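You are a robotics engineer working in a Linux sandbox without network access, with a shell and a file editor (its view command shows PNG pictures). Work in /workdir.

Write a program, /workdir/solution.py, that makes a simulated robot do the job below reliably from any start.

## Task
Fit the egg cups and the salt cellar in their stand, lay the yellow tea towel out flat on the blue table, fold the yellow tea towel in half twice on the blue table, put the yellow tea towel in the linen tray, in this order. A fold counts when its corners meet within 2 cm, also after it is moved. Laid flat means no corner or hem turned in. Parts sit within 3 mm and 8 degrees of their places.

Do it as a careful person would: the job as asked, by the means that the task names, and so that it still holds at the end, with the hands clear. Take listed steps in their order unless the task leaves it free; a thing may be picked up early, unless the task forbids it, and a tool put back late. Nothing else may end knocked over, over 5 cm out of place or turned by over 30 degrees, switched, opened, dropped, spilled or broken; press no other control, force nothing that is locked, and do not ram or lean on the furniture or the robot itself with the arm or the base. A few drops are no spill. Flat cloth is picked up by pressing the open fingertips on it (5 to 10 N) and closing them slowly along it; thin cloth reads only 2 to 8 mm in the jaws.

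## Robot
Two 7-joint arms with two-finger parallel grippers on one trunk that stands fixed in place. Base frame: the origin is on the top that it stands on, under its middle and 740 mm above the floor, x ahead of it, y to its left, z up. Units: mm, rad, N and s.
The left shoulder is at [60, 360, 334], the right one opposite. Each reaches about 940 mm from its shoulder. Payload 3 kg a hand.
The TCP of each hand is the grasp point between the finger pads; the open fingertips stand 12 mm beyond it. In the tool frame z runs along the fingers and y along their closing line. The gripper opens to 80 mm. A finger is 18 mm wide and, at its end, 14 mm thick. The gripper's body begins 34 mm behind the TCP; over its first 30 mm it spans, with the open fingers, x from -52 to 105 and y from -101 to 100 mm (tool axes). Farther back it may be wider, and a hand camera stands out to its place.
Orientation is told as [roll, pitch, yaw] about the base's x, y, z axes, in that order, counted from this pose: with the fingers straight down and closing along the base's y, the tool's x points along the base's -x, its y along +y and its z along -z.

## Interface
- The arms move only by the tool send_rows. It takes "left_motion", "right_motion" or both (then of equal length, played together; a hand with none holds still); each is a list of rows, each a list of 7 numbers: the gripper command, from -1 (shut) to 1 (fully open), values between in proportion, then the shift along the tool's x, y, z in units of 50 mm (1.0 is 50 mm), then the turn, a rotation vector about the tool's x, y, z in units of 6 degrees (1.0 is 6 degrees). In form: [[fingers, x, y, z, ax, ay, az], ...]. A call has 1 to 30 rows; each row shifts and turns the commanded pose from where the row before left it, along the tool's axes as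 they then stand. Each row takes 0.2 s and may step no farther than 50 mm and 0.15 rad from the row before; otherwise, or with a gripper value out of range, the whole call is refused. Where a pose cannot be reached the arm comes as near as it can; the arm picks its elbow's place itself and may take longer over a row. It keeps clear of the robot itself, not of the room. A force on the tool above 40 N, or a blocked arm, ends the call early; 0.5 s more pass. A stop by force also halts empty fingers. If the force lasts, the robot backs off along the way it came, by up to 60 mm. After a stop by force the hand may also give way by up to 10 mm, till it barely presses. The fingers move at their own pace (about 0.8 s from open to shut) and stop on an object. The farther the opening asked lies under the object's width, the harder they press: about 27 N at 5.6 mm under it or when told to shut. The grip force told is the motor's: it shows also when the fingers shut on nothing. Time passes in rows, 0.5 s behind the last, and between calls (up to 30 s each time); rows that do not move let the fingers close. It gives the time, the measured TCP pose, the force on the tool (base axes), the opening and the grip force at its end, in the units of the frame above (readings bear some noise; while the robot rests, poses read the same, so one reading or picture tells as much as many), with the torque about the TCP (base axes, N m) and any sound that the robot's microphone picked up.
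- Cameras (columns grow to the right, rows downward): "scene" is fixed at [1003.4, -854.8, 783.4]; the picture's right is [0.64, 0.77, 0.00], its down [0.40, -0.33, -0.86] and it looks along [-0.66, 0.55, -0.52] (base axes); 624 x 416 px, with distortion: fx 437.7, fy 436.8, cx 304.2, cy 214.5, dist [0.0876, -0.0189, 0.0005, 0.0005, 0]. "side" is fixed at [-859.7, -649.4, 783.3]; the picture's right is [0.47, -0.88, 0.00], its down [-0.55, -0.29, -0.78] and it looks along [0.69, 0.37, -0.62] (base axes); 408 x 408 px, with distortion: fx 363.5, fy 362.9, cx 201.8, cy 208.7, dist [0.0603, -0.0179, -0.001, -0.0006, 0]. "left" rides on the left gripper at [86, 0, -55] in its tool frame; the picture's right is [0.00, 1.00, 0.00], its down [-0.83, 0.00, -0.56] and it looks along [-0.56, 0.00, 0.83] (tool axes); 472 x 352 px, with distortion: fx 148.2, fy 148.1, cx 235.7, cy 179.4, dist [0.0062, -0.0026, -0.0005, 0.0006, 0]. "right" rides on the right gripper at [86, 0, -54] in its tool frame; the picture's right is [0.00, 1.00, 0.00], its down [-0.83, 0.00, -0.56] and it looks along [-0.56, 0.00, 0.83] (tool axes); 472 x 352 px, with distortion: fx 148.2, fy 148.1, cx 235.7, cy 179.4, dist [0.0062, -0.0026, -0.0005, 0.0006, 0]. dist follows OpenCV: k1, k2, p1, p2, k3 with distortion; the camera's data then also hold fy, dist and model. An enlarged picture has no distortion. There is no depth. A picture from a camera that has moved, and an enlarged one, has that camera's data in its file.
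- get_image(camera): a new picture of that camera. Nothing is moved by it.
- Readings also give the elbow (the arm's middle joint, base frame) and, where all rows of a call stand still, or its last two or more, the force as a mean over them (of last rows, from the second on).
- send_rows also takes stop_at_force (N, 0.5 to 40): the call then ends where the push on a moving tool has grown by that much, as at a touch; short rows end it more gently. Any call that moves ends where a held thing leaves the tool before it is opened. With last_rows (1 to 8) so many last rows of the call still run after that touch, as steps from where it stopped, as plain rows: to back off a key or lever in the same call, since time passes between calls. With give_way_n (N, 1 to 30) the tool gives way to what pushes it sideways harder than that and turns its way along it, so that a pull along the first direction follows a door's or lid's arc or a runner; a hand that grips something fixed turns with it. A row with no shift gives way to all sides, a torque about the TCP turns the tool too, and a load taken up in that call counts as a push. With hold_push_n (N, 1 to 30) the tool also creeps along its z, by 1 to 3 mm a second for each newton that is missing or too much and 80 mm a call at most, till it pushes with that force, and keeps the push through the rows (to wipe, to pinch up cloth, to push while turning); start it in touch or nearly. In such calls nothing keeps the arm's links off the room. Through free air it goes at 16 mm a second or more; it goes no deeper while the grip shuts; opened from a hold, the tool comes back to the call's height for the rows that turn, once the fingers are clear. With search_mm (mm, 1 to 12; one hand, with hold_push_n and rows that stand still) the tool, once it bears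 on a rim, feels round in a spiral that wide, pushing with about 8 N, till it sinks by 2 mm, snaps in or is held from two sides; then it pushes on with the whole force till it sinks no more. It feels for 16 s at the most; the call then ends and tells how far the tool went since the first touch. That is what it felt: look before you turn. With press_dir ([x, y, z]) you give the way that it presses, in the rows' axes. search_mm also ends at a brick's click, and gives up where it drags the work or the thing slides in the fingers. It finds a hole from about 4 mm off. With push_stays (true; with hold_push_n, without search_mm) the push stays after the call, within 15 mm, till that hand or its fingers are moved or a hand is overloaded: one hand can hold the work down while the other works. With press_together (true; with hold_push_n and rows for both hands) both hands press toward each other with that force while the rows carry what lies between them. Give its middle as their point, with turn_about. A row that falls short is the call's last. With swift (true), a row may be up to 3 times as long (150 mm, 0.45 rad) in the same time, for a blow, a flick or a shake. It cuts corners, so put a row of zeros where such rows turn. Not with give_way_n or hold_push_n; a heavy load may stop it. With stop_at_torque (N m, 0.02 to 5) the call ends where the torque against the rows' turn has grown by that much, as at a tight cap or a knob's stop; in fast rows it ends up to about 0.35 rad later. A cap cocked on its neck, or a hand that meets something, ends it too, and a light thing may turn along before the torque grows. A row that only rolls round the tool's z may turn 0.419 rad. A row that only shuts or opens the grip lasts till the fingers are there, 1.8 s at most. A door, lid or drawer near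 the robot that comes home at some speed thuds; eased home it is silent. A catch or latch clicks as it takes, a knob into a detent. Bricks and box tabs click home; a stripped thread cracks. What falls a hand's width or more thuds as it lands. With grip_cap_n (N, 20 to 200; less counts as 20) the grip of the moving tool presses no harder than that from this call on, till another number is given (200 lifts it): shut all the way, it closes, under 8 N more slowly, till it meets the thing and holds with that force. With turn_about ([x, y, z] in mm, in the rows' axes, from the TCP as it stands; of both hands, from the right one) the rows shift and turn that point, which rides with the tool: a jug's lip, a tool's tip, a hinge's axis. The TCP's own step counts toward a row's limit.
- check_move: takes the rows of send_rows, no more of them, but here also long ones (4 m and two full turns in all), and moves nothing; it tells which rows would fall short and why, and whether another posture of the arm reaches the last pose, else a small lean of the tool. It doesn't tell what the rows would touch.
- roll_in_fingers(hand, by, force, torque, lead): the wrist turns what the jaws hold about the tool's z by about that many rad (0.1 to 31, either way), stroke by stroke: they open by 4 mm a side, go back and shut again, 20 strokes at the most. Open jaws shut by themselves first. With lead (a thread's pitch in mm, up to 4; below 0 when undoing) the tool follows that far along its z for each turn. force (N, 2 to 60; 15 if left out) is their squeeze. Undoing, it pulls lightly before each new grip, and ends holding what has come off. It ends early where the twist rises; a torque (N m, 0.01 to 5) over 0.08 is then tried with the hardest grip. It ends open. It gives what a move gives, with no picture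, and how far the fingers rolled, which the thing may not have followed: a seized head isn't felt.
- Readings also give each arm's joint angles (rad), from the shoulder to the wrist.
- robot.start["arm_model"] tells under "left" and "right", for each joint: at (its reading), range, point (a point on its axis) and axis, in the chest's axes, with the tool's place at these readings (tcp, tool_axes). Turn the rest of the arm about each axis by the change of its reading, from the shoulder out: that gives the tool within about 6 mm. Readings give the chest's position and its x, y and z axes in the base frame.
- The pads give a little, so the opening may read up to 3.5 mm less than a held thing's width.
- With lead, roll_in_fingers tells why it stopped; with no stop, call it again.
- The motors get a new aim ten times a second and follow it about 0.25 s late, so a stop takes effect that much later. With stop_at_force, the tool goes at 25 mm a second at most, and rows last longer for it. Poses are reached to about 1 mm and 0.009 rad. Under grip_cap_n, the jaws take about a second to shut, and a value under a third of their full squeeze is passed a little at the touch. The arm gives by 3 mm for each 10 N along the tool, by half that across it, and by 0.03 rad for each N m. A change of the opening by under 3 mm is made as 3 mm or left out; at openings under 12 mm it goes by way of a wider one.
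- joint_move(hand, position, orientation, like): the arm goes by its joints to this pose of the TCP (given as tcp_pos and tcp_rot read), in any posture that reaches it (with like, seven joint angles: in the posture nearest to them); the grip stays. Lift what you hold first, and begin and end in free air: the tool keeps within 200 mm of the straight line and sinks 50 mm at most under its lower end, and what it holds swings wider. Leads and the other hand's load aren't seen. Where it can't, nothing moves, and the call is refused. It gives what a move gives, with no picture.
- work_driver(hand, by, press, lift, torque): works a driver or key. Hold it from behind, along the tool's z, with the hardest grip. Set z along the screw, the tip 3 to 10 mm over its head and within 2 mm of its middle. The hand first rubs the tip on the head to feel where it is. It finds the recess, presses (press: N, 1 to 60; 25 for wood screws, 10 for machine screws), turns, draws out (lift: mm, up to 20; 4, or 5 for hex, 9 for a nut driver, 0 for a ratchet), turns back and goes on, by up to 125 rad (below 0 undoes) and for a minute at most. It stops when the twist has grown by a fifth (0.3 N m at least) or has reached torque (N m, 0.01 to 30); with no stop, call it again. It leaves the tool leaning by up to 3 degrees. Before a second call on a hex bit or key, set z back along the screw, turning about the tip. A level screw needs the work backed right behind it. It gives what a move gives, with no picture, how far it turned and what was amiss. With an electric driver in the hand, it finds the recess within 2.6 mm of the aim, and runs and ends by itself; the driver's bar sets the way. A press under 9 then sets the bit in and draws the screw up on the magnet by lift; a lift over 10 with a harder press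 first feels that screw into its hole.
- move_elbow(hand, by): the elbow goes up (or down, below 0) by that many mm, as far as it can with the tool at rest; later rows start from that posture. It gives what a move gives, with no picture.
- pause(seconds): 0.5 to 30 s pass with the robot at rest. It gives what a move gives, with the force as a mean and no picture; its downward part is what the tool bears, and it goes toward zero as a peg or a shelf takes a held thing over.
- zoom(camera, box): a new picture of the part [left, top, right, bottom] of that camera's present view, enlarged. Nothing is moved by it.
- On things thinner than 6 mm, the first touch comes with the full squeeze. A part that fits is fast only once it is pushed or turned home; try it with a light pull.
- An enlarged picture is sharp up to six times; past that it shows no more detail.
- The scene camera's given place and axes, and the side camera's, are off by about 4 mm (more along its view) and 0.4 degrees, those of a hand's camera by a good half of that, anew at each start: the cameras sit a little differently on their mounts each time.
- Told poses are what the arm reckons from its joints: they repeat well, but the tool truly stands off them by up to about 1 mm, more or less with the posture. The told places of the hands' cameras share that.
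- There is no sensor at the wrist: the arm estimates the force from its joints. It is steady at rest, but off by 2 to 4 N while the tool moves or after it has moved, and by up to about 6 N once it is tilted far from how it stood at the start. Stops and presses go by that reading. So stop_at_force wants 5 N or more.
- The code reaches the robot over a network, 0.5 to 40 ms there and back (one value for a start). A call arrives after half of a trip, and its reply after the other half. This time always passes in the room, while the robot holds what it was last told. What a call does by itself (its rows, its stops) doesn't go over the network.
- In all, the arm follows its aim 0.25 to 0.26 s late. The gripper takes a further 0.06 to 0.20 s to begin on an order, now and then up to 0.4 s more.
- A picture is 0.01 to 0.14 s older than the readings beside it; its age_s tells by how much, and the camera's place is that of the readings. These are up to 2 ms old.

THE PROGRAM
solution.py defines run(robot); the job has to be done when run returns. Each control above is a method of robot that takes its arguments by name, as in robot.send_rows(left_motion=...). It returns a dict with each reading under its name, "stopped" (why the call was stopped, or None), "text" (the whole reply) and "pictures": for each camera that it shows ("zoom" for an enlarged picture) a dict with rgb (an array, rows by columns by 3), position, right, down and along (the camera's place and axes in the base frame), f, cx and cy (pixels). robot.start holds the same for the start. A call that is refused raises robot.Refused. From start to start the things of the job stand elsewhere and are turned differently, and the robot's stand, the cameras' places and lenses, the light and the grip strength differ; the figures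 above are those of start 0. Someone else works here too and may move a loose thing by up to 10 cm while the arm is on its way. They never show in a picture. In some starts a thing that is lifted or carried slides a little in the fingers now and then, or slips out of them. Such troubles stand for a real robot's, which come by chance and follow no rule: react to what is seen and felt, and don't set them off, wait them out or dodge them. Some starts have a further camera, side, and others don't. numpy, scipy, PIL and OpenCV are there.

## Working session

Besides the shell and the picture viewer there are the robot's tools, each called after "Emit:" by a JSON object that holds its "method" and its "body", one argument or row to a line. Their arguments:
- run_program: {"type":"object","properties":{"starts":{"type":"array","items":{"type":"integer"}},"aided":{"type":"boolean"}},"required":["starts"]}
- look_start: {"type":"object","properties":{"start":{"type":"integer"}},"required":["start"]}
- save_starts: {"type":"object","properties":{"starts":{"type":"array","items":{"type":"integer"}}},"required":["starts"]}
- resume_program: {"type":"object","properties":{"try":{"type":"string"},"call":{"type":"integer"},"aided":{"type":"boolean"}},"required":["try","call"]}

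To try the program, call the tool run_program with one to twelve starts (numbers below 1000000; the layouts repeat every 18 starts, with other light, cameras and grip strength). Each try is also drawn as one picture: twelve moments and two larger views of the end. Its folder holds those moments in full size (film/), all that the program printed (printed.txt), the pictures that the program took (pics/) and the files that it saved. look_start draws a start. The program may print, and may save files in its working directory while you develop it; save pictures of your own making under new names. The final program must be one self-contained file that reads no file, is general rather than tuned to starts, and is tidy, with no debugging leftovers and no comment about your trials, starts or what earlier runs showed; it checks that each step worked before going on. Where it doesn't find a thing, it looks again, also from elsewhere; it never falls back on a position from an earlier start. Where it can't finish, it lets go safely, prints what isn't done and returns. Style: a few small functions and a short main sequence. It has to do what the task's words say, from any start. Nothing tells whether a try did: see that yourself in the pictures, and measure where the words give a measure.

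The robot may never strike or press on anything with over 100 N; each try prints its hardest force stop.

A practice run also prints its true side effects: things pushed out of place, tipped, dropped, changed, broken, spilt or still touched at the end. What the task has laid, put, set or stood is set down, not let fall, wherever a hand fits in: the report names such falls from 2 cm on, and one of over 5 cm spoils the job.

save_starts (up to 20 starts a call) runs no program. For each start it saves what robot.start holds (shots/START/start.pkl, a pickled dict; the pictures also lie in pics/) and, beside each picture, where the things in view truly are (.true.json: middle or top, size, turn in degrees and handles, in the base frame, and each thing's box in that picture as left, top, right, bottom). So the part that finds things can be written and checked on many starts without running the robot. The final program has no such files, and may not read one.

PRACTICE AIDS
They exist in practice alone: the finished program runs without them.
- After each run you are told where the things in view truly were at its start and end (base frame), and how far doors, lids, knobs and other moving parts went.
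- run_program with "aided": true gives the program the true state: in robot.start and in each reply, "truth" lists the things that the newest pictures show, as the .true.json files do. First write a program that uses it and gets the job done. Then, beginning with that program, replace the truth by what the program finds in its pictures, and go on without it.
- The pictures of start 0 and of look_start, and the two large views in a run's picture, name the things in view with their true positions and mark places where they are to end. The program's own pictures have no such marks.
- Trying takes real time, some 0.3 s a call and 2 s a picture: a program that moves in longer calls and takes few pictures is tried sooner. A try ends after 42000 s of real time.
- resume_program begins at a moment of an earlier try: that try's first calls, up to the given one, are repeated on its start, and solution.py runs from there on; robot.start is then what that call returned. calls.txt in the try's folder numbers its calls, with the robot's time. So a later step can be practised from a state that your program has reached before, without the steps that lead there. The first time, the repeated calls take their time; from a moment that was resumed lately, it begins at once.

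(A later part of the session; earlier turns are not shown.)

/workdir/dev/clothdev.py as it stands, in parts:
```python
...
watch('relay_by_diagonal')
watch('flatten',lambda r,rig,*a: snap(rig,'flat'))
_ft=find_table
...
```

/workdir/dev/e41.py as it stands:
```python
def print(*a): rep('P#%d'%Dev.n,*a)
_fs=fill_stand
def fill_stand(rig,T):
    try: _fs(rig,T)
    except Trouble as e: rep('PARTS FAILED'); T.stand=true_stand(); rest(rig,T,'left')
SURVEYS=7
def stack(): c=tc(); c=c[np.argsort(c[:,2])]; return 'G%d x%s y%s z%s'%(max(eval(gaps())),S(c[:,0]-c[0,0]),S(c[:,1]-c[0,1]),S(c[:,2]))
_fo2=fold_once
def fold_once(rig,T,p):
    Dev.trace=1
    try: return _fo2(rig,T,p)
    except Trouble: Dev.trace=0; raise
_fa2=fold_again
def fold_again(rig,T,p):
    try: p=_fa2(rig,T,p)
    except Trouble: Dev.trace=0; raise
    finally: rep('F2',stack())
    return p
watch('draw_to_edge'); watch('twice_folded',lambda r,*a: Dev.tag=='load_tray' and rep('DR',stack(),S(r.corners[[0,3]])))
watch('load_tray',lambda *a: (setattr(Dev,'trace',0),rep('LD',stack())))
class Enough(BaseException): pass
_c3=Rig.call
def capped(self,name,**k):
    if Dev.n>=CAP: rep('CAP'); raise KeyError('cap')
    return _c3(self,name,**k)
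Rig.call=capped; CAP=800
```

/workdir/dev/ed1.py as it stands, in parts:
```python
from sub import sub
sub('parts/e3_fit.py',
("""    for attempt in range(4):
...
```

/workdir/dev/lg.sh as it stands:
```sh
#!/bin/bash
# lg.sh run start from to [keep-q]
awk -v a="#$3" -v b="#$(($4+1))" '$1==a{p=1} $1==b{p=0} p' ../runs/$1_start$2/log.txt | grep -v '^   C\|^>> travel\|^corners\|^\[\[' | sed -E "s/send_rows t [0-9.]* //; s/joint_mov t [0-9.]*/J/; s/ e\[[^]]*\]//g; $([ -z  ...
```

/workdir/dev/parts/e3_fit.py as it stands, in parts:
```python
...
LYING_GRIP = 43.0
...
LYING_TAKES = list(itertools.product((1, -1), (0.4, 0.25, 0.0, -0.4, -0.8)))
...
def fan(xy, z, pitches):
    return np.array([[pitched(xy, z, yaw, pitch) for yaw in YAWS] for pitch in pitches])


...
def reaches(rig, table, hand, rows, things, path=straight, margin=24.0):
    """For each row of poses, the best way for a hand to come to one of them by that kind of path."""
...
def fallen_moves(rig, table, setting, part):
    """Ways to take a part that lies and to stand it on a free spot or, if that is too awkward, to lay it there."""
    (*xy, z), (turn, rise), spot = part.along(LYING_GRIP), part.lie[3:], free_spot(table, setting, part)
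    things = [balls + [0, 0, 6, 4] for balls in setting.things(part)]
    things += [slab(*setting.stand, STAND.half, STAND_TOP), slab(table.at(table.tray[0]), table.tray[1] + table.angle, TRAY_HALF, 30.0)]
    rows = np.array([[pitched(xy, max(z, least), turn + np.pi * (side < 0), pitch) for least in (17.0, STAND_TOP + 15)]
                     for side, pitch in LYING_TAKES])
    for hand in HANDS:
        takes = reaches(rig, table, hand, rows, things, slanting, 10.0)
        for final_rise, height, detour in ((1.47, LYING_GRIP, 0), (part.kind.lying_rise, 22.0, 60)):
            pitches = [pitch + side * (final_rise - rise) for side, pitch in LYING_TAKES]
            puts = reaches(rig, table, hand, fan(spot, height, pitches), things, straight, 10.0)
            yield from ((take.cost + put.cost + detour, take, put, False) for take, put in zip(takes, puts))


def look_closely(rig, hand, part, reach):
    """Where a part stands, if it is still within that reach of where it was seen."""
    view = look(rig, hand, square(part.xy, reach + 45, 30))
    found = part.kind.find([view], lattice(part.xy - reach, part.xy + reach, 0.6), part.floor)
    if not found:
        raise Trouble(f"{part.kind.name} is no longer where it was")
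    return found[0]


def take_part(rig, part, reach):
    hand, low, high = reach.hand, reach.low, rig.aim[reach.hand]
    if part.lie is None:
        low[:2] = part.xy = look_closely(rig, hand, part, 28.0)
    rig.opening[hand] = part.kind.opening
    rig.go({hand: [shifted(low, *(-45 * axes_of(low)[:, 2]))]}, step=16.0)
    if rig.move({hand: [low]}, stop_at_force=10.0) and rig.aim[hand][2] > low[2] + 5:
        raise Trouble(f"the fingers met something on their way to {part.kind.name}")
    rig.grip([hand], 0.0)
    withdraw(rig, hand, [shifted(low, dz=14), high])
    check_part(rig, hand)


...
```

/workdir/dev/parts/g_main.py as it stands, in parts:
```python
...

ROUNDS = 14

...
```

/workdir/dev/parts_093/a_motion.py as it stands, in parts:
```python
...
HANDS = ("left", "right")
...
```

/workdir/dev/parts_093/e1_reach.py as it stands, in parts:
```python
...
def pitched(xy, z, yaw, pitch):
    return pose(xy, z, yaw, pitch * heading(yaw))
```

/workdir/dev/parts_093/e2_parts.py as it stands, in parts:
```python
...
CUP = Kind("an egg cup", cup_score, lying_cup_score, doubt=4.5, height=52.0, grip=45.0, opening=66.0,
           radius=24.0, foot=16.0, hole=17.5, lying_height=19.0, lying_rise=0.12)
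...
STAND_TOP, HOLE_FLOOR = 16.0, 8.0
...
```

```bash
cd /workdir/dev; python3 - <<'E'
from sub import sub
s=open('parts/e3_fit.py').read()
a=s.index('    rows = np.array([[pitched(xy, max(z, least)'); b=s.index('def look_closely')
s=s[:a]+'''    plans = [(1.47, LYING_GRIP, 0, [0.0]), (part.kind.lying_rise, 24.0, 60, [0.0]), (rise, 24.0, 80, [-0.75, -0.4, 0.4, 0.75])]
    for hand, (final_rise, height, detour, skews) in itertools.product(HANDS, plans):
        rows = [[pitched(xy, max(z, least), turn + skew + np.pi * (side < 0), pitch) for least in (17.0, STAND_TOP + 15) for skew in skews]
                for side, pitch in LYING_TAKES]
        takes = reaches(rig, table, hand, np.array(rows), things, slanting, 10.0)
        pitches = [pitch + side * (final_rise - rise) for side, pitch in LYING_TAKES]
        puts = reaches(rig, table, hand, fan(spot, height, pitches), things, straight, 10.0)
        yield from ((take.cost + put.cost + detour, take, put, False) for take, put in zip(takes, puts))


'''+s[b:]
s=s.replace("    rig.opening[hand] = part.kind.opening\n","    rig.opening[hand] = part.kind.opening if part.lie is None else CUP.opening\n")
open('parts/e3_fit.py','w').write(s)
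E
python3 t91.py; ./lg.sh 093 253 1 200 "" 120 | grep -E 'REP|left the tool' | cut -c1-150
```

```text
[array([ 180., -197.]), array([ 112., -405.]), array([ -43., -497.]), array([282., -42.])]
093_start240 [('r', 31, 36, -0.8, 0.4, 65), ('r', 31, 216, 0.4, -0.8, 69), ('r', 31, 216, 0.25, -0.9, 71), ('r', 31, 216, 0.0, -1.2, 74), ('r', 24, -6, 0.25, 0.3, 91)] 3.6335957050323486
093_start240 [('r', 31, 216, 0.4, -0.8, 69), ('r', 31, 216, 0.25, -0.9, 71), ('r', 31, 216, 0.0, -1.2, 74), ('r', 24, -6, 0.25, 0.3, 91), ('r', 24, 173, 0.25, 0.3, 93)] 6.604128837585449
[array([ 180., -197.]), array([ 112., -405.]), array([ -43., -497.]), array([282., -42.])]
093_start240 [('r', 31, 36, -0.8, 0.6, 76), ('r', 31, 216, 0.4, -1.0, 82), ('r', 31, 216, 0.25, -1.2, 86), ('r', 31, -6, 0.25, 0.3, 108), ('r', 31, 173, 0.25, 0.3, 110)] 2.6608426570892334
093_start240 [('r', 31, 216, 0.4, -1.0, 82), ('r', 31, 216, 0.25, -1.2, 86), ('r', 31, -6, 0.25, 0.3, 108), ('r', 31, 173, 0.25, 0.3, 110), ('r', 31, -6, -0.4, -0.4, 111)] 5.480926036834717
[array([ 201., -174.]), array([ 213., -254.]), array([  73., -512.]), array([  23., -383.])]
093_start250 [('r', 24, 48, 0.0, -0.0, 82), ('r', 24, 228, -0.4, -0.4, 87), ('r', 24, 5, -0.4, -0.4, 93), ('l', 24, 270, 0.25, 0.2, 100), ('r', 24, 185, 0.0, 0.0, 101)] 3.2696805000305176
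093_start250 [('r', 24, 228, -0.4, -0.4, 87), ('r', 24, 5, -0.4, -0.4, 93), ('l', 24, 270, 0.25, 0.2, 100), ('r', 24, 185, 0.0, 0.0, 101), ('r', 24, 90, 0.0, 0.0, 101)] 6.353657007217407
[array([ 237., -458.]), array([ 196., -389.]), array([ 264., -348.]), array([ 251., -403.])]
093_start250 [('l', 24, 250, 0.4, 0.4, 96), ('l', 24, 90, -0.4, -0.4, 99), ('r', 24, 185, 0.0, 0.0, 101), ('r', 24, 90, 0.0, 0.0, 102), ('l', 24, 270, 0.25, 0.2, 102)] 3.3249361515045166
093_start250 [('l', 24, 270, 0.4, 0.4, 96), ('l', 24, 90, -0.4, -0.4, 99), ('r', 24, 185, 0.0, 0.0, 101), ('r', 24, 90, 0.0, 0.0, 102), ('l', 24, 270, 0.25, 0.2, 102)] 6.246184587478638
REP survey #8 t22 True stand [-2,-1] seated 0 c2 c0 c0 c0 s2
REP P#18 Looking again, because the part is not in the fingers
REP survey #27 t77 True stand [2,3] seated 0 c0 c1 c2 c1 s3
#53 l [103 -287 111 -164 -22 -5.9] F[-1,1,1] w10.1/0.1 stopped in row 5 (left hand): the held thing left the tool; the c
REP P#54 Looking again, because the part is not in the fingers
REP survey #61 t150 True stand [-2,1] seated 0 c1 c0 c0 c4 s0
#87 l [110 -287 123 -164 -21 -6.1] F[-1,-2,0] w15.1/0.1 stopped in row 5 (left hand): the held thing left the tool; the 
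REP P#87 Looking again, because the part is not in the fingers
REP survey #94 t216 True stand [-1,0] seated 0 c0 c0 c1 c4 s2
REP set_down #116 l p0.0
REP seat #136 l p0.4 1 off 1 z34
REP seat #156 l p0.4 2 off 1 z34
REP set_down #179 r p0.8
#188 l [309 -90 124 75 -0.1 -0.1] F[1,-1,0] w15.8/0.0 stopped in row 4 (left hand): the held thing left the tool; the co
REP P#188 Looking again, because the part is not in the fingers
REP survey #196 t415 True stand [1,-2] seated 2 c1 s0 cL3
```

```bash
cd /workdir/dev; for r in "14 18" "49 54" "83 88" "104 110" "183 188"; do ./lg.sh 093 253 $r "" 130 | grep -v '^>>'; echo; done; cat ../runs/093_start253/calls.txt | sed -n '17,19p;52,54p'; grep -h -B1 'held thing left' ../runs/0[789]*/log.txt | grep -A1 -E ' w(4[0-9]|2[0-9])\.[0-9]/[1-9][0-9]' | sed -E 's/ e\[[^]]*\]//g; s/ q\[[^]]*\]//g; s/send_rows//; s/stopped in//' | cut -c1-110 | head -60
```

```text
#14 s04_look_closely_l
close [0.5,-1.5] [-1.2,1.7]
#15 l [171 -295 90 -135 -0.0 -0.4] F[0,1,2] w66.0/0.0 
#16 l [170 -294 45 -135 -0.0 -0.4] F[0,2,0] w66.0/0.1 
#17 l [170 -294 45 -134 -0.0 -0.4] F[0,0,-1] w0.0/23 
#18 l [171 -296 125 -134 0.2 0.0] F[0,2,0] w0.0/22 
REP P#18 Looking again, because the part is not in the fingers

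#49 s12_look_closely_l
close [-1.1,-0.8] [0.2,0.7]
#50 l [95 -289 86 -164 -22 -5.6] F[-1,1,-1] w66.2/0.0 
#51 l [79 -293 45 -164 -22 -5.6] F[-1,-2,2] w66.2/0.2 
#52 l [79 -294 44 -164 -22 -5.6] F[-1,-1,2] w45.1/29 
#53 l [103 -287 111 -164 -22 -5.9] F[-1,1,1] w10.1/0.1 stopped in row 5 (left hand): the held thing left the tool; the commanded p
#54 l [111 -286 125 -164 -22 -5.9] F[-1,-1,1] w0.0/21 
REP P#54 Looking again, because the part is not in the fingers

#83 s20_look_closely_l
close [-0.8,-0.3] [1.2,0.5]
#84 l [97 -291 86 -165 -22 -5.7] F[-1,0,0] w66.0/0.0 
#85 l [80 -294 44 -165 -22 -5.9] F[-1,-1,1] w66.0/0.1 
#86 l [80 -294 44 -165 -22 -5.9] F[-1,-1,1] w44.6/28 
#87 l [110 -287 123 -164 -21 -6.1] F[-1,-2,0] w15.1/0.1 stopped in row 5 (left hand): the held thing left the tool; the commanded 
REP P#87 Looking again, because the part is not in the fingers
#88 J l [129 381 400 -90 -0.0 -0.3] F[-2,0,0] w0.0/22 



17 49.8 s send_rows
18 51.1 s send_rows
19 54.4 s joint_move
52 126.7 s send_rows
53 127.9 s send_rows
54 128.7 s send_rows
#9  t 20.4 r [237.6 -472.2 45.3 150.1 -19.8 11.3] F[1,2,2] w44.9/19.6 
#10  t 21.7 r [260.9 -482.5 117.2 150.2 -19.8 11.1] F[2,2,0] w0.0/16.1  row 4 (right hand): the held thing lef
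--
#11  t 28.7 r [132.8 -250.1 44.8 -45.2 8.1 -8.2] F[0,0,1] w45.0/26.5 
#12  t 30.3 r [122.1 -243.1 125.4 -44.8 8.4 -8.3] F[0,-1,0] w8.3/0.1  row 4 (right hand): the held thing left 
--
#46 joint_mov t 93.0 r [197.1 -399.8 138.6 117.2 -6.0 11.1] F[-1,0,0] w44.7/27.4 
#47 joint_mov t 94.9 r [235.4 -306.1 133.4 119.2 -5.8 10.1] F[2,0,0] w0.0/21.3 stopped (right hand): the held 
--
#86  t 178.8 r [312.6 -72.2 45.2 194.8 10.9 3.0] F[1,-1,1] w45.2/26.9 
#87  t 180.2 r [295.2 -79.6 123.9 194.8 11.3 3.1] F[0,-2,0] w4.2/0.0  row 4 (right hand): the held thing left 
--
#36  t 61.2 l [146.4 -269.9 45.1 -180.1 -11.6 0.2] F[1,1,3] w45.3/26.7 
#37  t 62.5 l [164.9 -273.6 125.3 -180.1 -11.4 0.2] F[0,2,-1] w23.0/0.1  row 4 (left hand): the held thing lef
--
#122  t 254.7 l [23.1 -394.4 45.8 -179.7 -23.0 0.0] F[1,1,3] w45.1/26.8 
#123  t 256.1 l [61.2 -395.9 124.8 -179.9 -22.7 -0.0] F[-1,1,-1] w14.3/0.0  row 5 (left hand): the held thing 
--
#206  t 468.7 l [-59.2 -244.5 44.8 -104.8 -5.9 -22.2] F[-1,0,2] w44.6/27.5 
#207  t 470.1 l [-46.9 -212.9 125.3 -105.3 -5.8 -22.1] F[-2,0,-1] w32.9/0.0  row 5 (left hand): the held thing
--
#57  t 90.3 l [91.9 -246.8 45.2 -195.0 -11.2 2.6] F[0,0,1] w45.1/41.3 
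#58  t 91.5 l [110.0 -252.0 116.7 -194.9 -11.3 2.9] F[0,1,-2] w0.0/9.8  row 4 (left hand): the held thing left
--
#117  t 190.4 l [253.5 -108.1 45.1 -59.8 -0.1 0.2] F[-2,2,1] w43.6/41.4 
#118  t 191.5 l [255.4 -110.8 112.7 -59.9 0.2 0.2] F[0,0,-1] w12.2/0.1  row 4 (left hand): the held thing left
--
#9  t 20.0 r [235.5 -475.2 44.9 150.2 -20.0 11.6] F[2,0,2] w44.4/42.5 
#10  t 21.1 r [257.1 -484.0 112.5 150.3 -19.6 11.4] F[3,0,2] w6.0/0.1  row 4 (right hand): the held thing left
--
#43  t 80.8 r [108.6 -400.0 44.7 -74.5 5.9 -22.3] F[0,1,2] w44.2/43.3 
#44  t 82.3 r [100.7 -374.1 115.3 -74.9 5.8 -22.2] F[1,0,2] w0.0/29.6  row 5 (right hand): the held thing left
--
#139  t 171.7 l [174.1 0.0 62.2 -14.9 -11.1 3.1] F[0,0,2] w22.3/30.1 
#140  t 173.1 l [186.3 -4.8 142.2 -14.9 -11.1 3.1] F[-2,1,2] w0.0/23.5  row 4 (left hand): the held thing left
--
#116  t 179.1 r [152.8 -518.3 45.4 -90.0 0.0 0.2] F[0,0,-1] w43.2/20.5 
#117  t 180.3 r [151.9 -515.7 123.1 -90.0 0.3 0.1] F[-2,0,0] w5.2/0.1  row 4 (right hand): the held thing left
--
#77  t 126.7 l [69.6 -390.9 44.6 -75.7 5.6 -22.1] F[1,-2,0] w43.5/35.3 
#78  t 128.5 l [61.6 -361.2 125.1 -75.7 5.6 -22.1] F[2,0,0] w13.9/0.0  row 5 (left hand): the held thing left 
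--
#145  t 243.3 l [3.6 -194.9 44.7 -1.0 -11.9 0.3] F[1,-2,0] w45.1/35.0 
#146  t 244.6 l [19.9 -195.1 123.7 -0.4 -11.3 -0.0] F[2,-1,-2] w4.0/0.2  row 4 (left hand): the held thing lef
--
#9  t 18.6 r [233.5 -284.0 45.5 165.2 -22.1 5.8] F[0,-1,1] w44.0/22.7 
#10  t 20.0 r [266.7 -292.2 125.4 164.7 -22.0 6.0] F[0,0,0] w18.9/0.1  row 5 (right hand): the held thing left
--
#125  t 228.5 r [-7.6 -479.5 45.1 0.1 11.4 0.0] F[1,-3,0] w44.8/23.2 
#126  t 230.1 r [-16.6 -476.7 106.1 -0.1 11.8 -0.2] F[2,-2,1] w0.0/12.8  row 4 (right hand): the held thing le
--
#181  t 317.5 l [226.3 -4.7 44.8 45.1 -0.2 0.2] F[-1,1,1] w43.3/44.0 
#182  t 318.9 l [228.1 -8.0 124.6 45.1 -0.1 0.3] F[0,1,-2] w0.4/0.1  row 4 (left hand): the held thing left th
--
#9  t 19.5 r [229.2 -472.2 45.3 150.0 -19.9 11.5] F[-2,0,0] w45.1/28.1 
#10  t 21.2 r [256.6 -485.0 124.9 150.0 -19.9 11.5] F[-3,0,-1] w20.0/0.0  row 5 (right hand): the held thing l
--
#9  t 21.4 r [98.4 -368.1 45.6 44.6 16.5 16.1] F[1,-1,-1] w43.3/41.9 
#10  t 22.7 r [78.2 -386.7 119.6 44.5 16.5 16.0] F[0,0,-2] w11.8/0.0  row 5 (right hand): the held thing left 
--
```

```bash
cd /workdir/dev; sed -i 's/^SURVEYS=7/SURVEYS=11/' e41.py; sed -i 's/^ROUNDS = 14/ROUNDS = 10/' parts/g_main.py; ./build.sh cupdev.py clothdev.py trace.py e41.py e30.py
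```

```text
loads
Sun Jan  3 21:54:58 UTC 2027
```

Emit:
{"method": "run_program", "body": {
  "starts": [240,250,253,234,251,247,212,188,192,257,261,256],
  "aided": true
}}

```text
start 240: the program ran to its end; ended at 1465 s after 805 calls; force stops 4, the hardest at 55 N; side effects: none; picture: runs/094_start240/film.png
truly, at the start (base frame, mm): egg cup stand middle [473.0, -443.0, 8.0], turned -95.0 degrees; banded egg cup middle [390.0, -297.0, 26.0], turned 51.0 degrees; banded egg cup middle [322.0, -505.0, 26.0], turned -175.0 degrees; banded egg cup middle [446.0, -578.0, 26.0], turned 89.0 degrees; banded egg cup middle [167.0, -597.0, 26.0], turned -41.0 degrees; blue salt cellar middle [492.0, -142.0, 35.0], turned -86.0 degrees; yellow tea towel middle [169.0, -1029.0, 22.0], its own corners [[261.0, -906.0, 1.0], [230.0, -1006.0, 1.0], [123.0, -1018.0, 36.0], [277.0, -1143.0, 8.0]], 22% lying open; blue table top [210.0, -100.0, 0.0], turned -90.0 degrees; linen tray inside top [351.0, 340.0, 5.0], turned -83.0 degrees
truly, at the end (base frame, mm): egg cup stand middle [473.0, -443.0, 8.0], turned -95.0 degrees; banded egg cup middle [516.0, -408.0, 34.0], turned 51.0 degrees; banded egg cup middle [430.0, -481.0, 34.0], turned 19.0 degrees; banded egg cup middle [436.0, -400.0, 34.0], turned 103.0 degrees; banded egg cup middle [509.0, -487.0, 34.0], turned -172.0 degrees; blue salt cellar middle [473.0, -443.0, 43.0], turned 122.0 degrees; yellow tea towel middle [475.0, 3.0, -6.0], its own corners [[598.0, -251.0, -67.0], [316.0, -240.0, 17.0], [316.0, 267.0, 1.0], [575.0, 244.0, -60.0]], 81% lying open; blue table top [210.0, -100.0, 0.0], turned -90.0 degrees; linen tray inside top [390.0, 407.0, 5.0], turned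 -90.0 degrees; linen tray middle [390.0, 407.0, 15.0], turned 90.0 degrees

start 250: the program ran to its end; ended at 448 s after 306 calls; force stops 0; side effects: drying towel on the floor; picture: runs/094_start250/film.png
truly, at the start (base frame, mm): egg cup stand middle [461.0, -503.0, 8.0], turned 31.0 degrees; banded egg cup middle [311.0, -471.0, 26.0], turned 83.0 degrees; banded egg cup middle [411.0, -274.0, 26.0], turned 111.0 degrees; banded egg cup middle [423.0, -354.0, 26.0], turned 3.0 degrees; banded egg cup middle [283.0, -612.0, 26.0], turned -121.0 degrees; blue salt cellar middle [233.0, -483.0, 35.0], turned 138.0 degrees; yellow tea towel middle [137.0, -923.0, 20.0], its own corners [[226.0, -788.0, 1.0], [184.0, -901.0, 1.0], [105.0, -944.0, 56.0], [217.0, -1034.0, 1.0]], 24% lying open; blue table top [210.0, -100.0, 0.0], turned -90.0 degrees; linen tray inside top [308.0, 264.0, 5.0], turned -93.0 degrees; plastic plant pot middle [-85.0, -910.0, 60.0], turned -90.0 degrees; succulent middle [-85.0, -570.0, 53.0], turned 160.0 degrees
truly, at the end (base frame, mm): egg cup stand middle [461.0, -503.0, 8.0], turned 31.0 degrees; banded egg cup middle [406.0, -490.0, 34.0], turned 38.0 degrees; banded egg cup middle [515.0, -517.0, 34.0], turned 95.0 degrees; banded egg cup middle [474.0, -448.0, 34.0], turned 49.0 degrees; banded egg cup middle [447.0, -558.0, 34.0], turned 73.0 degrees; blue salt cellar middle [461.0, -502.0, 43.0], turned 137.0 degrees; yellow tea towel middle [603.0, 44.0, -719.0], its own corners [[633.0, 9.0, -724.0], [496.0, 70.0, -726.0], [738.0, 18.0, -734.0], [459.0, 55.0, -739.0]], 19% lying open; blue table top [210.0, -100.0, 0.0], turned -90.0 degrees; linen tray inside top [307.0, 271.0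, 5.0], turned -93.0 degrees; linen tray middle [307.0, 271.0, 15.0], turned 87.0 degrees

start 253: the program ran to its end; ended at 535 s after 317 calls; force stops 0; side effects: none; picture: runs/094_start253/film.png
truly, at the start (base frame, mm): egg cup stand middle [152.0, -247.0, 8.0], turned 134.0 degrees; banded egg cup middle [134.0, -64.0, 26.0], turned 173.0 degrees; banded egg cup middle [257.0, -70.0, 26.0], turned 146.0 degrees; banded egg cup middle [-112.0, -57.0, 26.0], turned 88.0 degrees; banded egg cup middle [199.0, -130.0, 26.0], turned -33.0 degrees; blue salt cellar middle [321.0, -13.0, 35.0], turned 46.0 degrees; yellow tea towel middle [-373.0, -388.0, 23.0], its own corners [[-220.0, -369.0, 1.0], [-332.0, -409.0, 1.0], [-423.0, -331.0, 35.0], [-418.0, -529.0, 1.0]], 22% lying open; blue table top [290.0, 205.0, 0.0], turned -135.0 degrees; linen tray inside top [610.0, 409.0, 5.0], turned -145.0 degrees
truly, at the end (base frame, mm): egg cup stand middle [183.0, -224.0, 8.0], turned 131.0 degrees; banded egg cup middle [180.0, -281.0, 34.0], turned -128.0 degrees; banded egg cup middle [127.0, -221.0, 34.0], turned -125.0 degrees; banded egg cup middle [239.0, -228.0, 34.0], turned -88.0 degrees; banded egg cup middle [187.0, -168.0, 34.0], turned -65.0 degrees; yellow tea towel middle [452.0, 106.0, 6.0], its own corners [[177.0, 71.0, 3.0], [438.0, -169.0, 1.0], [621.0, 125.0, 1.0], [429.0, 327.0, 1.0]], 65% lying open; blue table top [290.0, 205.0, 0.0], turned -135.0 degrees; linen tray inside top [610.0, 411.0, 5.0], turned -146.0 degrees; linen tray middle [610.0, 411.0, 15.0], turned 34.0 degrees

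start 234: the program ran to its end; ended at 1162 s after 640 calls; force stops 1, the hardest at 52 N; side effects: none; picture: runs/094_start234/film.png
truly, at the start (base frame, mm): egg cup stand middle [225.0, -326.0, 8.0], turned -30.0 degrees; banded egg cup middle [159.0, -10.0, 26.0], turned -59.0 degrees; banded egg cup middle [192.0, -157.0, 26.0], turned -21.0 degrees; banded egg cup middle [43.0, -106.0, 26.0], turned 57.0 degrees; banded egg cup middle [66.0, -198.0, 26.0], turned 20.0 degrees; blue salt cellar middle [386.0, -87.0, 35.0], turned 143.0 degrees; yellow tea towel middle [-385.0, -485.0, 20.0], its own corners [[-231.0, -452.0, 1.0], [-343.0, -502.0, 1.0], [-403.0, -473.0, 42.0], [-399.0, -640.0, 1.0]], 25% lying open; blue table top [290.0, 134.0, 0.0], turned -135.0 degrees; linen tray inside top [587.0, 361.0, 5.0], turned -141.0 degrees
truly, at the end (base frame, mm): egg cup stand middle [305.0, -265.0, 8.0], turned -32.0 degrees; banded egg cup middle [317.0, -321.0, 34.0], turned -48.0 degrees; banded egg cup middle [249.0, -279.0, 34.0], turned 122.0 degrees; banded egg cup middle [361.0, -253.0, 34.0], turned -147.0 degrees; banded egg cup middle [292.0, -210.0, 34.0], turned 40.0 degrees; blue salt cellar middle [63.0, -240.0, 14.0], turned 31.0 degrees; yellow tea towel middle [462.0, 55.0, 8.0], its own corners [[448.0, -220.0, 1.0], [202.0, 32.0, 1.0], [403.0, 274.0, 1.0], [621.0, 34.0, 13.0]], 62% lying open; blue table top [290.0, 134.0, 0.0], turned -135.0 degrees; linen tray inside top [591.0, 357.0, 5.0], turned -141.0 degrees; linen tray middle [591.0, 357.0, 15.0], turned 39.0 degrees

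start 251: the program ran to its end; ended at 382 s after 254 calls; force stops 0; side effects: none; picture: runs/094_start251/film.png
truly, at the start (base frame, mm): egg cup stand middle [476.0, -464.0, 8.0], turned -90.0 degrees; banded egg cup middle [506.0, -339.0, 26.0], turned -14.0 degrees; banded egg cup middle [367.0, -621.0, 26.0], turned 52.0 degrees; banded egg cup middle [314.0, -390.0, 26.0], turned -150.0 degrees; banded egg cup middle [307.0, -513.0, 26.0], turned 140.0 degrees; blue salt cellar middle [437.0, -288.0, 35.0], turned 122.0 degrees; yellow tea towel middle [177.0, -988.0, 21.0], its own corners [[272.0, -851.0, 1.0], [219.0, -975.0, 1.0], [109.0, -975.0, 14.0], [237.0, -988.0, 6.0]], 19% lying open; blue table top [210.0, -100.0, 0.0], turned -90.0 degrees; linen tray inside top [372.0, 280.0, 5.0], turned -65.0 degrees
truly, at the end (base frame, mm): egg cup stand middle [476.0, -464.0, 8.0], turned -90.0 degrees; banded egg cup middle [436.0, -423.0, 34.0], turned -29.0 degrees; banded egg cup middle [515.0, -504.0, 34.0], turned 82.0 degrees; banded egg cup middle [515.0, -425.0, 34.0], turned 134.0 degrees; banded egg cup middle [435.0, -503.0, 34.0], turned -10.0 degrees; blue salt cellar middle [475.0, -464.0, 43.0], turned 3.0 degrees; yellow tea towel middle [409.0, -56.0, 6.0], its own corners [[221.0, -277.0, 1.0], [576.0, -265.0, 1.0], [582.0, 121.0, 44.0], [267.0, 12.0, 4.0]], 65% lying open; blue table top [210.0, -100.0, 0.0], turned -90.0 degrees; linen tray inside top [367.0, 281.0, 5.0], turned -64.0 degrees; linen tray middle [367.0, 281.0, 15.0], turned 116.0 degrees

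start 247: the program ran to its end; ended at 406 s after 255 calls; force stops 0; side effects: none; picture: runs/094_start247/film.png
truly, at the start (base frame, mm): egg cup stand middle [510.0, -509.0, 8.0], turned -166.0 degrees; banded egg cup middle [175.0, -593.0, 26.0], turned 159.0 degrees; banded egg cup middle [462.0, -260.0, 26.0], turned 62.0 degrees; banded egg cup middle [235.0, -393.0, 26.0], turned 125.0 degrees; banded egg cup middle [363.0, -316.0, 26.0], turned 142.0 degrees; blue salt cellar middle [332.0, -459.0, 35.0], turned -106.0 degrees; yellow tea towel middle [178.0, -908.0, 21.0], its own corners [[311.0, -830.0, 1.0], [238.0, -905.0, 1.0], [114.0, -849.0, 3.0], [222.0, -1005.0, 12.0]], 21% lying open; blue table top [210.0, -100.0, 0.0], turned -90.0 degrees; linen tray inside top [366.0, 241.0, 5.0], turned -113.0 degrees; plastic plant pot middle [-85.0, -910.0, 60.0], turned -90.0 degrees; succulent middle [-85.0, -570.0, 53.0], turned 160.0 degrees; linen tray middle [366.0, 241.0, 15.0], turned 67.0 degrees
truly, at the end (base frame, mm): egg cup stand middle [509.0, -509.0, 8.0], turned -167.0 degrees; banded egg cup middle [557.0, -539.0, 34.0], turned 70.0 degrees; banded egg cup middle [478.0, -557.0, 34.0], turned 45.0 degrees; banded egg cup middle [540.0, -461.0, 34.0], turned -115.0 degrees; banded egg cup middle [461.0, -480.0, 34.0], turned -7.0 degrees; blue salt cellar middle [510.0, -508.0, 43.0], turned 76.0 degrees; yellow tea towel middle [391.0, -54.0, 7.0], its own corners [[224.0, -262.0, 4.0], [579.0, -253.0, 1.0], [468.0, 66.0, 4.0], [229.0, 112.0, 1.0]], 63% lying open; blue table top [210.0, -100.0, 0.0], turned -90.0 degrees; linen tray inside top [358.0, 243.0, 5.0], turned -114.0 degrees; linen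 tray middle [358.0, 243.0, 15.0], turned 66.0 degrees

start 212: the program ran to its end; ended at 691 s after 418 calls; force stops 0; side effects: none; picture: runs/094_start212/film.png
truly, at the start (base frame, mm): egg cup stand middle [163.0, -253.0, 8.0], turned -125.0 degrees; banded egg cup middle [288.0, -32.0, 26.0], turned -55.0 degrees; banded egg cup middle [89.0, -93.0, 26.0], turned -158.0 degrees; banded egg cup middle [394.0, -46.0, 26.0], turned 6.0 degrees; banded egg cup middle [182.0, -29.0, 26.0], turned 96.0 degrees; blue salt cellar middle [267.0, -172.0, 35.0], turned -117.0 degrees; yellow tea towel middle [-315.0, -339.0, 22.0], its own corners [[-151.0, -333.0, 1.0], [-260.0, -350.0, 1.0], [-354.0, -285.0, 61.0], [-396.0, -459.0, 1.0]], 27% lying open; blue table top [290.0, 205.0, 0.0], turned -135.0 degrees; linen tray inside top [599.0, 414.0, 5.0], turned -135.0 degrees
truly, at the end (base frame, mm): egg cup stand middle [183.0, -218.0, 8.0], turned -124.0 degrees; banded egg cup middle [173.0, -163.0, 34.0], turned -55.0 degrees; banded egg cup middle [128.0, -230.0, 34.0], turned -38.0 degrees; banded egg cup middle [239.0, -208.0, 34.0], turned -23.0 degrees; banded egg cup middle [194.0, -273.0, 34.0], turned 171.0 degrees; blue salt cellar middle [183.0, -218.0, 43.0], turned -27.0 degrees; yellow tea towel middle [451.0, 101.0, 4.0], its own corners [[171.0, 70.0, 2.0], [429.0, -175.0, 1.0], [666.0, 78.0, 2.0], [421.0, 318.0, 1.0]], 70% lying open; blue table top [290.0, 205.0, 0.0], turned -135.0 degrees; linen tray inside top [598.0, 424.0, 5.0], turned -136.0 degrees; linen tray middle [598.0, 424.0, 15.0], turned 44.0 degrees

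start 188: the program ran to its end; ended at 400 s after 261 calls; force stops 0; side effects: none; picture: runs/094_start188/film.png
truly, at the start (base frame, mm): egg cup stand middle [482.0, -436.0, 8.0], turned 75.0 degrees; banded egg cup middle [526.0, -179.0, 26.0], turned 100.0 degrees; banded egg cup middle [346.0, -361.0, 26.0], turned -164.0 degrees; banded egg cup middle [333.0, -668.0, 26.0], turned 168.0 degrees; banded egg cup middle [363.0, -568.0, 26.0], turned 129.0 degrees; blue salt cellar middle [338.0, -466.0, 35.0], turned -83.0 degrees; yellow tea towel middle [156.0, -1018.0, 21.0], its own corners [[251.0, -902.0, 1.0], [241.0, -955.0, 18.0], [71.0, -1005.0, 70.0], [206.0, -1077.0, 4.0]], 23% lying open; blue table top [210.0, -100.0, 0.0], turned -90.0 degrees; linen tray inside top [315.0, 203.0, 5.0], turned -98.0 degrees
truly, at the end (base frame, mm): egg cup stand middle [483.0, -436.0, 8.0], turned 75.0 degrees; banded egg cup middle [511.0, -485.0, 34.0], turned 70.0 degrees; banded egg cup middle [435.0, -465.0, 34.0], turned 62.0 degrees; banded egg cup middle [532.0, -407.0, 34.0], turned -132.0 degrees; banded egg cup middle [454.0, -387.0, 34.0], turned 174.0 degrees; blue salt cellar middle [483.0, -436.0, 43.0], turned 50.0 degrees; yellow tea towel middle [394.0, -69.0, 5.0], its own corners [[225.0, -278.0, 8.0], [576.0, -267.0, 6.0], [533.0, 89.0, 5.0], [216.0, 61.0, 3.0]], 65% lying open; blue table top [210.0, -100.0, 0.0], turned -90.0 degrees; linen tray inside top [310.0, 208.0, 5.0], turned -97.0 degrees; linen tray middle [310.0, 208.0, 15.0], turned 83.0 degrees

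start 192: the program ran to its end; ended at 643 s after 414 calls; force stops 0; side effects: none; picture: runs/094_start192/film.png
truly, at the start (base frame, mm): egg cup stand middle [220.0, -279.0, 8.0], turned 60.0 degrees; banded egg cup middle [34.0, -93.0, 26.0], turned 39.0 degrees; banded egg cup middle [209.0, -93.0, 26.0], turned -24.0 degrees; banded egg cup middle [92.0, -166.0, 26.0], turned 179.0 degrees; banded egg cup middle [84.0, 71.0, 26.0], turned 58.0 degrees; blue salt cellar middle [267.0, -131.0, 35.0], turned 145.0 degrees; yellow tea towel middle [-384.0, -439.0, 23.0], its own corners [[-229.0, -394.0, 1.0], [-332.0, -426.0, 1.0], [-415.0, -410.0, 33.0], [-363.0, -575.0, 1.0]], 21% lying open; blue table top [290.0, 205.0, 0.0], turned -135.0 degrees; linen tray inside top [583.0, 343.0, 5.0], turned -126.0 degrees
truly, at the end (base frame, mm): egg cup stand middle [295.0, -244.0, 8.0], turned 58.0 degrees; banded egg cup middle [282.0, -188.0, 34.0], turned -176.0 degrees; banded egg cup middle [240.0, -255.0, 34.0], turned -55.0 degrees; banded egg cup middle [308.0, -298.0, 34.0], turned -127.0 degrees; banded egg cup middle [351.0, -231.0, 34.0], turned 127.0 degrees; blue salt cellar middle [295.0, -244.0, 43.0], turned 178.0 degrees; yellow tea towel middle [467.0, 113.0, 4.0], its own corners [[189.0, 84.0, 1.0], [450.0, -157.0, 1.0], [696.0, 109.0, 4.0], [409.0, 295.0, 1.0]], 64% lying open; blue table top [290.0, 205.0, 0.0], turned -135.0 degrees; linen tray inside top [588.0, 349.0, 5.0], turned -127.0 degrees; linen tray middle [588.0, 349.0, 15.0], turned 53.0 degrees

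start 257: the program ran to its end; ended at 1159 s after 681 calls; force stops 2, the hardest at 56 N; side effects: none; picture: runs/094_start257/film.png
truly, at the start (base frame, mm): egg cup stand middle [236.0, -296.0, 8.0], turned -54.0 degrees; banded egg cup middle [-79.0, -190.0, 26.0], turned 78.0 degrees; banded egg cup middle [120.0, -208.0, 26.0], turned -65.0 degrees; banded egg cup middle [291.0, -156.0, 26.0], turned 69.0 degrees; banded egg cup middle [9.0, -153.0, 26.0], turned 153.0 degrees; blue salt cellar middle [151.0, 100.0, 35.0], turned -172.0 degrees; yellow tea towel middle [-337.0, -369.0, 19.0], its own corners [[-174.0, -391.0, 1.0], [-298.0, -404.0, 1.0], [-361.0, -320.0, 13.0], [-448.0, -516.0, 1.0]], 27% lying open; blue table top [290.0, 134.0, 0.0], turned -135.0 degrees; linen tray inside top [637.0, 301.0, 5.0], turned -150.0 degrees
truly, at the end (base frame, mm): egg cup stand middle [249.0, -290.0, 8.0], turned -53.0 degrees; banded egg cup middle [256.0, -234.0, 34.0], turned -47.0 degrees; banded egg cup middle [193.0, -282.0, 34.0], turned 130.0 degrees; banded egg cup middle [303.0, -298.0, 34.0], turned -175.0 degrees; blue salt cellar middle [248.0, -290.0, 43.0], turned -175.0 degrees; yellow tea towel middle [388.0, -130.0, 9.0], its own corners [[294.0, -116.0, 3.0], [552.0, -8.0, 22.0], [349.0, -319.0, 1.0], [172.0, -19.0, 1.0]], 45% lying open; blue table top [290.0, 134.0, 0.0], turned -135.0 degrees; linen tray middle [374.0, 324.0, 15.0], turned 46.0 degrees

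start 261: the program ran to its end; ended at 567 s after 359 calls; force stops 0; side effects: drying towel on the floor; picture: runs/094_start261/film.png
truly, at the start (base frame, mm): egg cup stand middle [226.0, -262.0, 8.0], turned 65.0 degrees; banded egg cup middle [-103.0, -71.0, 26.0], turned -86.0 degrees; banded egg cup middle [-5.0, -174.0, 26.0], turned -15.0 degrees; banded egg cup middle [138.0, -152.0, 26.0], turned 92.0 degrees; banded egg cup middle [101.0, 13.0, 26.0], turned 77.0 degrees; blue salt cellar middle [296.0, -56.0, 35.0], turned -157.0 degrees; yellow tea towel middle [-413.0, -345.0, 20.0], its own corners [[-268.0, -322.0, 1.0], [-377.0, -367.0, 2.0], [-463.0, -297.0, 53.0], [-428.0, -497.0, 1.0]], 23% lying open; blue table top [290.0, 205.0, 0.0], turned -135.0 degrees; linen tray inside top [723.0, 412.0, 5.0], turned -130.0 degrees
truly, at the end (base frame, mm): egg cup stand middle [245.0, -250.0, 8.0], turned 69.0 degrees; banded egg cup middle [297.0, -227.0, 34.0], turned -12.0 degrees; banded egg cup middle [269.0, -302.0, 34.0], turned -59.0 degrees; banded egg cup middle [194.0, -273.0, 34.0], turned 167.0 degrees; banded egg cup middle [222.0, -198.0, 34.0], turned 16.0 degrees; blue salt cellar middle [245.0, -250.0, 43.0], turned -126.0 degrees; yellow tea towel middle [583.0, -89.0, -717.0], its own corners [[646.0, -146.0, -739.0], [455.0, -17.0, -725.0], [634.0, -11.0, -739.0], [562.0, -234.0, -739.0]], 18% lying open; blue table top [290.0, 205.0, 0.0], turned -135.0 degrees; linen tray inside top [729.0, 419.0, 5.0], turned -130.0 degrees; linen tray middle [729.0, 419.0, 15.0], turned 50.0 degrees

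start 256: the program ran to its end; ended at 588 s after 388 calls; force stops 2, the hardest at 58 N; side effects: none; picture: runs/094_start256/film.png
truly, at the start (base frame, mm): egg cup stand middle [448.0, -540.0, 8.0], turned 171.0 degrees; banded egg cup middle [360.0, -305.0, 26.0], turned 86.0 degrees; banded egg cup middle [415.0, -403.0, 26.0], turned -15.0 degrees; banded egg cup middle [208.0, -534.0, 26.0], turned -10.0 degrees; banded egg cup middle [297.0, -440.0, 26.0], turned 79.0 degrees; blue salt cellar middle [549.0, -406.0, 35.0], turned -147.0 degrees; yellow tea towel middle [132.0, -913.0, 24.0], its own corners [[234.0, -806.0, 1.0], [176.0, -894.0, 1.0], [94.0, -921.0, 41.0], [207.0, -1033.0, 1.0]], 21% lying open; blue table top [210.0, -100.0, 0.0], turned -90.0 degrees; linen tray inside top [362.0, 209.0, 5.0], turned -102.0 degrees
truly, at the end (base frame, mm): egg cup stand middle [448.0, -540.0, 8.0], turned 171.0 degrees; banded egg cup middle [482.0, -586.0, 34.0], turned -124.0 degrees; banded egg cup middle [415.0, -494.0, 34.0], turned -15.0 degrees; banded egg cup middle [494.0, -507.0, 34.0], turned 111.0 degrees; banded egg cup middle [403.0, -572.0, 34.0], turned 169.0 degrees; blue salt cellar middle [449.0, -540.0, 43.0], turned -131.0 degrees; yellow tea towel middle [393.0, -66.0, 3.0], its own corners [[219.0, -283.0, 1.0], [571.0, -273.0, 6.0], [531.0, 85.0, 1.0], [226.0, 109.0, 1.0]], 70% lying open; blue table top [210.0, -100.0, 0.0], turned -90.0 degrees; linen tray inside top [355.0, 219.0, 5.0], turned -103.0 degrees; linen tray middle [355.0, 219.0, 15.0], turned 77.0 degrees
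```

```bash
cd /workdir/dev; for d in ../runs/094_start*; do echo == $d; grep -E '^(F2|DR|LD|FOLD1|intray|P#|CAP|EXC|PARTS|!|no move)' $d/rep.txt | cut -c1-170; done
```

```text
== ../runs/094_start188
EXC #251 TypeError("<lambda>() got an unexpected keyword argument 'from_scratch'") ['run', 'put_towel_away', 'g']
== ../runs/094_start192
P#37 Looking again, because the part is not in the fingers
P#208 Looking again, because the salt cellar does not go into its hole
EXC #407 TypeError("<lambda>() got an unexpected keyword argument 'from_scratch'") ['run', 'put_towel_away', 'g']
== ../runs/094_start212
P#246 Beginning again with the towel, because the towel does not lie flat
EXC #414 TypeError("<lambda>() got an unexpected keyword argument 'from_scratch'") ['run', 'put_towel_away', 'g']
== ../runs/094_start234
P#17 Looking again, because the stand is no longer where it was
P#189 Looking again, because the fingers met something on their way to an egg cup
P#220 Looking again, because the part is not in the fingers
!52 N  #287 fetch_towel
P#412 Beginning again with the towel, because the towel does not lie flat
P#479 Beginning again with the towel, because a corner of the towel cannot be picked up
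EXC #638 TypeError("<lambda>() got an unexpected keyword argument 'from_scratch'") ['run', 'put_towel_away', 'g']
== ../runs/094_start240
P#67 Looking again, because the part is not in the fingers
P#88 Looking again, because the part is not in the fingers
P#136 Looking again, because the part is not in the fingers
P#183 Looking again, because the part is not in the fingers
P#258 Looking again, because the part is not in the fingers
!49 N  #417 pinch_tip
!55 N  #419 pinch_tip
P#437 Beginning again with the towel, because the towel does not lie flat
P#556 Beginning again with the towel, because the hands do not hold the long edge of the towel
!54 N  #655 pinch_tip
!45 N  #657 pinch_tip
P#677 Beginning again with the towel, because the towel does not lie flat
CAP
CAP
EXC #800 KeyError('cap') ['run', 'g', 'slide_tray', 'rest', 'move', 'dc', 'capped']
== ../runs/094_start247
EXC #248 TypeError("<lambda>() got an unexpected keyword argument 'from_scratch'") ['run', 'put_towel_away', 'g']
== ../runs/094_start250
P#229 Beginning again with the towel, because the towel is not to be seen
P#247 Beginning again with the towel, because the towel is not to be seen
P#265 Beginning again with the towel, because the towel is not to be seen
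P#283 Beginning again with the towel, because the towel is not to be seen
P#299 The job is not done: the towel is not folded and in the tray
== ../runs/094_start251
EXC #249 TypeError("<lambda>() got an unexpected keyword argument 'from_scratch'") ['run', 'put_towel_away', 'g']
== ../runs/094_start253
EXC #312 TypeError("<lambda>() got an unexpected keyword argument 'from_scratch'") ['run', 'put_towel_away', 'g']
== ../runs/094_start256
!58 N  #281 pinch_corners
!53 N  #282 pinch_corners
EXC #379 TypeError("<lambda>() got an unexpected keyword argument 'from_scratch'") ['run', 'put_towel_away', 'g']
== ../runs/094_start257
P#120 Looking again, because the part is not in the fingers
!56 N  #528 pinch_corners
!49 N  #590 pinch_tip
P#590 Beginning again with the towel, because stopped in row 3 (right hand): the force on the tool passed its limit at 49 N (the readings are from after the stop); the co
P#606 Beginning again with the towel, because the tray is not to be seen
P#616 Beginning again with the towel, because the tray is not to be seen
P#626 Beginning again with the towel, because the tray is not to be seen
P#636 The job is not done: the tray is not to be seen
== ../runs/094_start261
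P#273 Beginning again with the towel, because the towel is not to be seen
P#292 Beginning again with the towel, because the towel is not to be seen
P#311 Beginning again with the towel, because the towel is not to be seen
P#330 Beginning again with the towel, because the towel is not to be seen
P#346 The job is not done: the towel is not folded and in the tray
```

```bash
cd /workdir/dev; sed -i "s/watch('flatten',lambda r,rig,\*a: snap/watch('flatten',lambda r,rig,*a,**k: snap/" clothdev.py; ./lg.sh 094 250 150 229 "" 150 | grep -E 'REP|^tip|^>> [a-o,q-z]|#22[0-9]|#21[5-9]|stopped' | cut -c1-200; echo; ./lg.sh 094 261 190 273 "" 150 | grep -E 'REP|^tip|^>> [a-o,q-z]|#27[0-9]|#26[0-9]|stopped' | cut -c1-200
```

```text
>> survey
REP sv#159 A0.16
>> flatten
>> hold_corners
tip [212,106]
REP e23 a124
REP ptip l2.6/38
>> survey
tip [256,32]
REP e1 a103
REP ptip r2.6/29
>> stretch
REP span 580
>> upper_flap
>> lay_out_by_flap
>> survey
tip [178,164]
REP e3 a106
#215 l [156 151 53 -94 -1.6 0.1] F[1,2,-2] w2.6/27 
REP ptip l2.6/27
>> lay_out
#216 l [155 151 89 -94 -0.1 -0.1] F[2,1,0] w2.6/27 r [64 -193 89 90 0.0 -45] F[0,-1,-2] w2.6/29 
#217 l [198 278 229 -90 -0.3 -0.2] F[0,1,0] w2.6/27 r [199 -78 229 90 0.1 0.2] F[1,0,-1] w2.6/29 
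#218 l [199 278 389 -90 -0.3 -0.2] F[1,2,0] w2.6/27 r [199 -78 389 90 0.1 0.2] F[0,-1,-2] w2.6/29 
#219 move_elbo t 343 r [199 -78 389 90 0.1 0.2] F[0,-1,-2] w2.6/28 
>> stretch
#220 l [199 283 389 -90 -0.3 -0.2] F[1,1,0] w2.6/27 r [199 -83 389 90 0.1 0.2] F[0,0,-2] w2.6/29 
#221 l [199 338 389 -90 -0.2 -0.3] F[2,-2,-1] w2.6/28 r [200 -138 389 90 -1.0 -0.1] F[0,4,-2] w2.6/29 stopped in row 7 (left hand): the force on the t
REP span 477
#222 l [400 334 31 -90 0.0 0.4] F[0,0,0] w2.6/27 r [399 -132 31 89 0.1 -0.2] F[0,-1,-1] w2.6/29 
#223 l [400 334 31 -90 0.0 0.4] F[1,0,0] w29.6/0.2 r [399 -133 31 89 0.2 -0.2] F[-1,-1,-2] w30.3/0.0 
#224 l [400 334 61 -90 0.0 0.4] F[1,1,0] w29.6/0.0 r [399 -132 61 89 0.2 -0.2] F[-1,0,-1] w30.3/0.1 
REP out
>> survey
#225 l [399 334 130 -90 0.0 0.4] F[0,0,0] w29.6/0.0 r [399 -133 129 90 0.2 -0.2] F[0,-1,-1] w30.3/0.1 
#226 l [191 316 300 -90 0.0 0.4] F[1,2,0] w29.6/0.0 r [189 -116 299 89 0.1 -0.2] F[0,-1,-2] w30.3/0.0 
#227 move_elbo t 360 r [189 -116 299 89 0.1 -0.2] F[0,-1,-2] w30.3/0.1 
#228 s36_flatten_l
#229 s37_flatten_r
REP P#229 Beginning again with the towel, because the towel is not to be seen
>> drop_towel

>> survey
REP sv#207 A0.17
>> flatten
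>> hold_corners
tip [258,102]
REP e2 a97
REP ptip l2.7/19
>> survey
tip [230,-52]
REP e18 a84
REP ptip r4.4/26
>> stretch
REP span 580
>> upper_flap
>> lay_out_by_flap
>> survey
tip [292,-14]
REP e3 a102
#260 r [268 -11 52 119 -1.0 -1.2] F[0,0,-2] w2.7/19 
REP ptip r2.7/19
>> lay_out
#261 l [63 373 89 -89 -0.3 -0.0] F[0,0,-1] w2.7/19 r [268 -11 89 119 0.2 -0.3] F[1,-1,-1] w2.7/19 
#262 l [199 314 229 -89 -0.3 -0.0] F[-1,-1,0] w2.7/18 r [199 -115 230 90 0.0 -0.2] F[1,0,-2] w2.7/19 
#263 l [199 314 389 -89 -0.3 -0.0] F[0,-1,0] w2.7/19 r [199 -114 391 90 0.0 -0.2] F[2,-1,-2] w2.7/19 
>> stretch
#264 l [199 319 389 -89 -0.2 -0.0] F[-2,-2,0] w2.7/18 r [199 -119 389 90 0.0 -0.2] F[2,0,-1] w2.7/19 
#265 l [200 337 389 -90 -0.3 -0.4] F[-4,-4,0] w2.7/18 r [199 -137 390 90 0.1 0.2] F[4,2,-1] w2.7/19 stopped in row 3 (right hand): the force on the to
REP span 474
#266 l [399 334 32 -89 6.1 3.9] F[-3,-2,1] w2.7/19 r [399 -134 31 90 -0.1 -0.1] F[2,2,-2] w2.7/19 
#267 l [399 330 32 -89 5.9 3.5] F[-2,-1,0] w2.7/18 r [399 -130 31 90 -0.1 -0.3] F[0,-1,-1] w2.7/19 
#268 l [399 330 32 -89 5.9 3.5] F[-1,0,1] w29.6/0.1 r [399 -130 31 89 -0.1 -0.3] F[0,-2,0] w29.6/0.1 
#269 l [399 330 61 -89 5.9 3.5] F[-1,-2,0] w29.6/0.3 r [399 -130 62 89 -0.1 -0.2] F[1,-1,-3] w29.6/0.1 
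REP out
>> survey
#270 l [398 330 129 -90 -0.1 7.9] F[-2,0,0] w29.6/0.1 r [399 -130 129 89 -0.1 -0.2] F[0,0,-2] w29.6/0.1 
#271 l [190 315 299 -90 -0.0 0.2] F[-2,-1,0] w29.6/0.1 r [190 -112 298 89 -0.1 -0.3] F[0,0,0] w29.6/0.1 
#272 s40_flatten_l
#273 s41_flatten_r
REP P#273 Beginning again with the towel, because the towel is not to be seen
>> drop_towel
```

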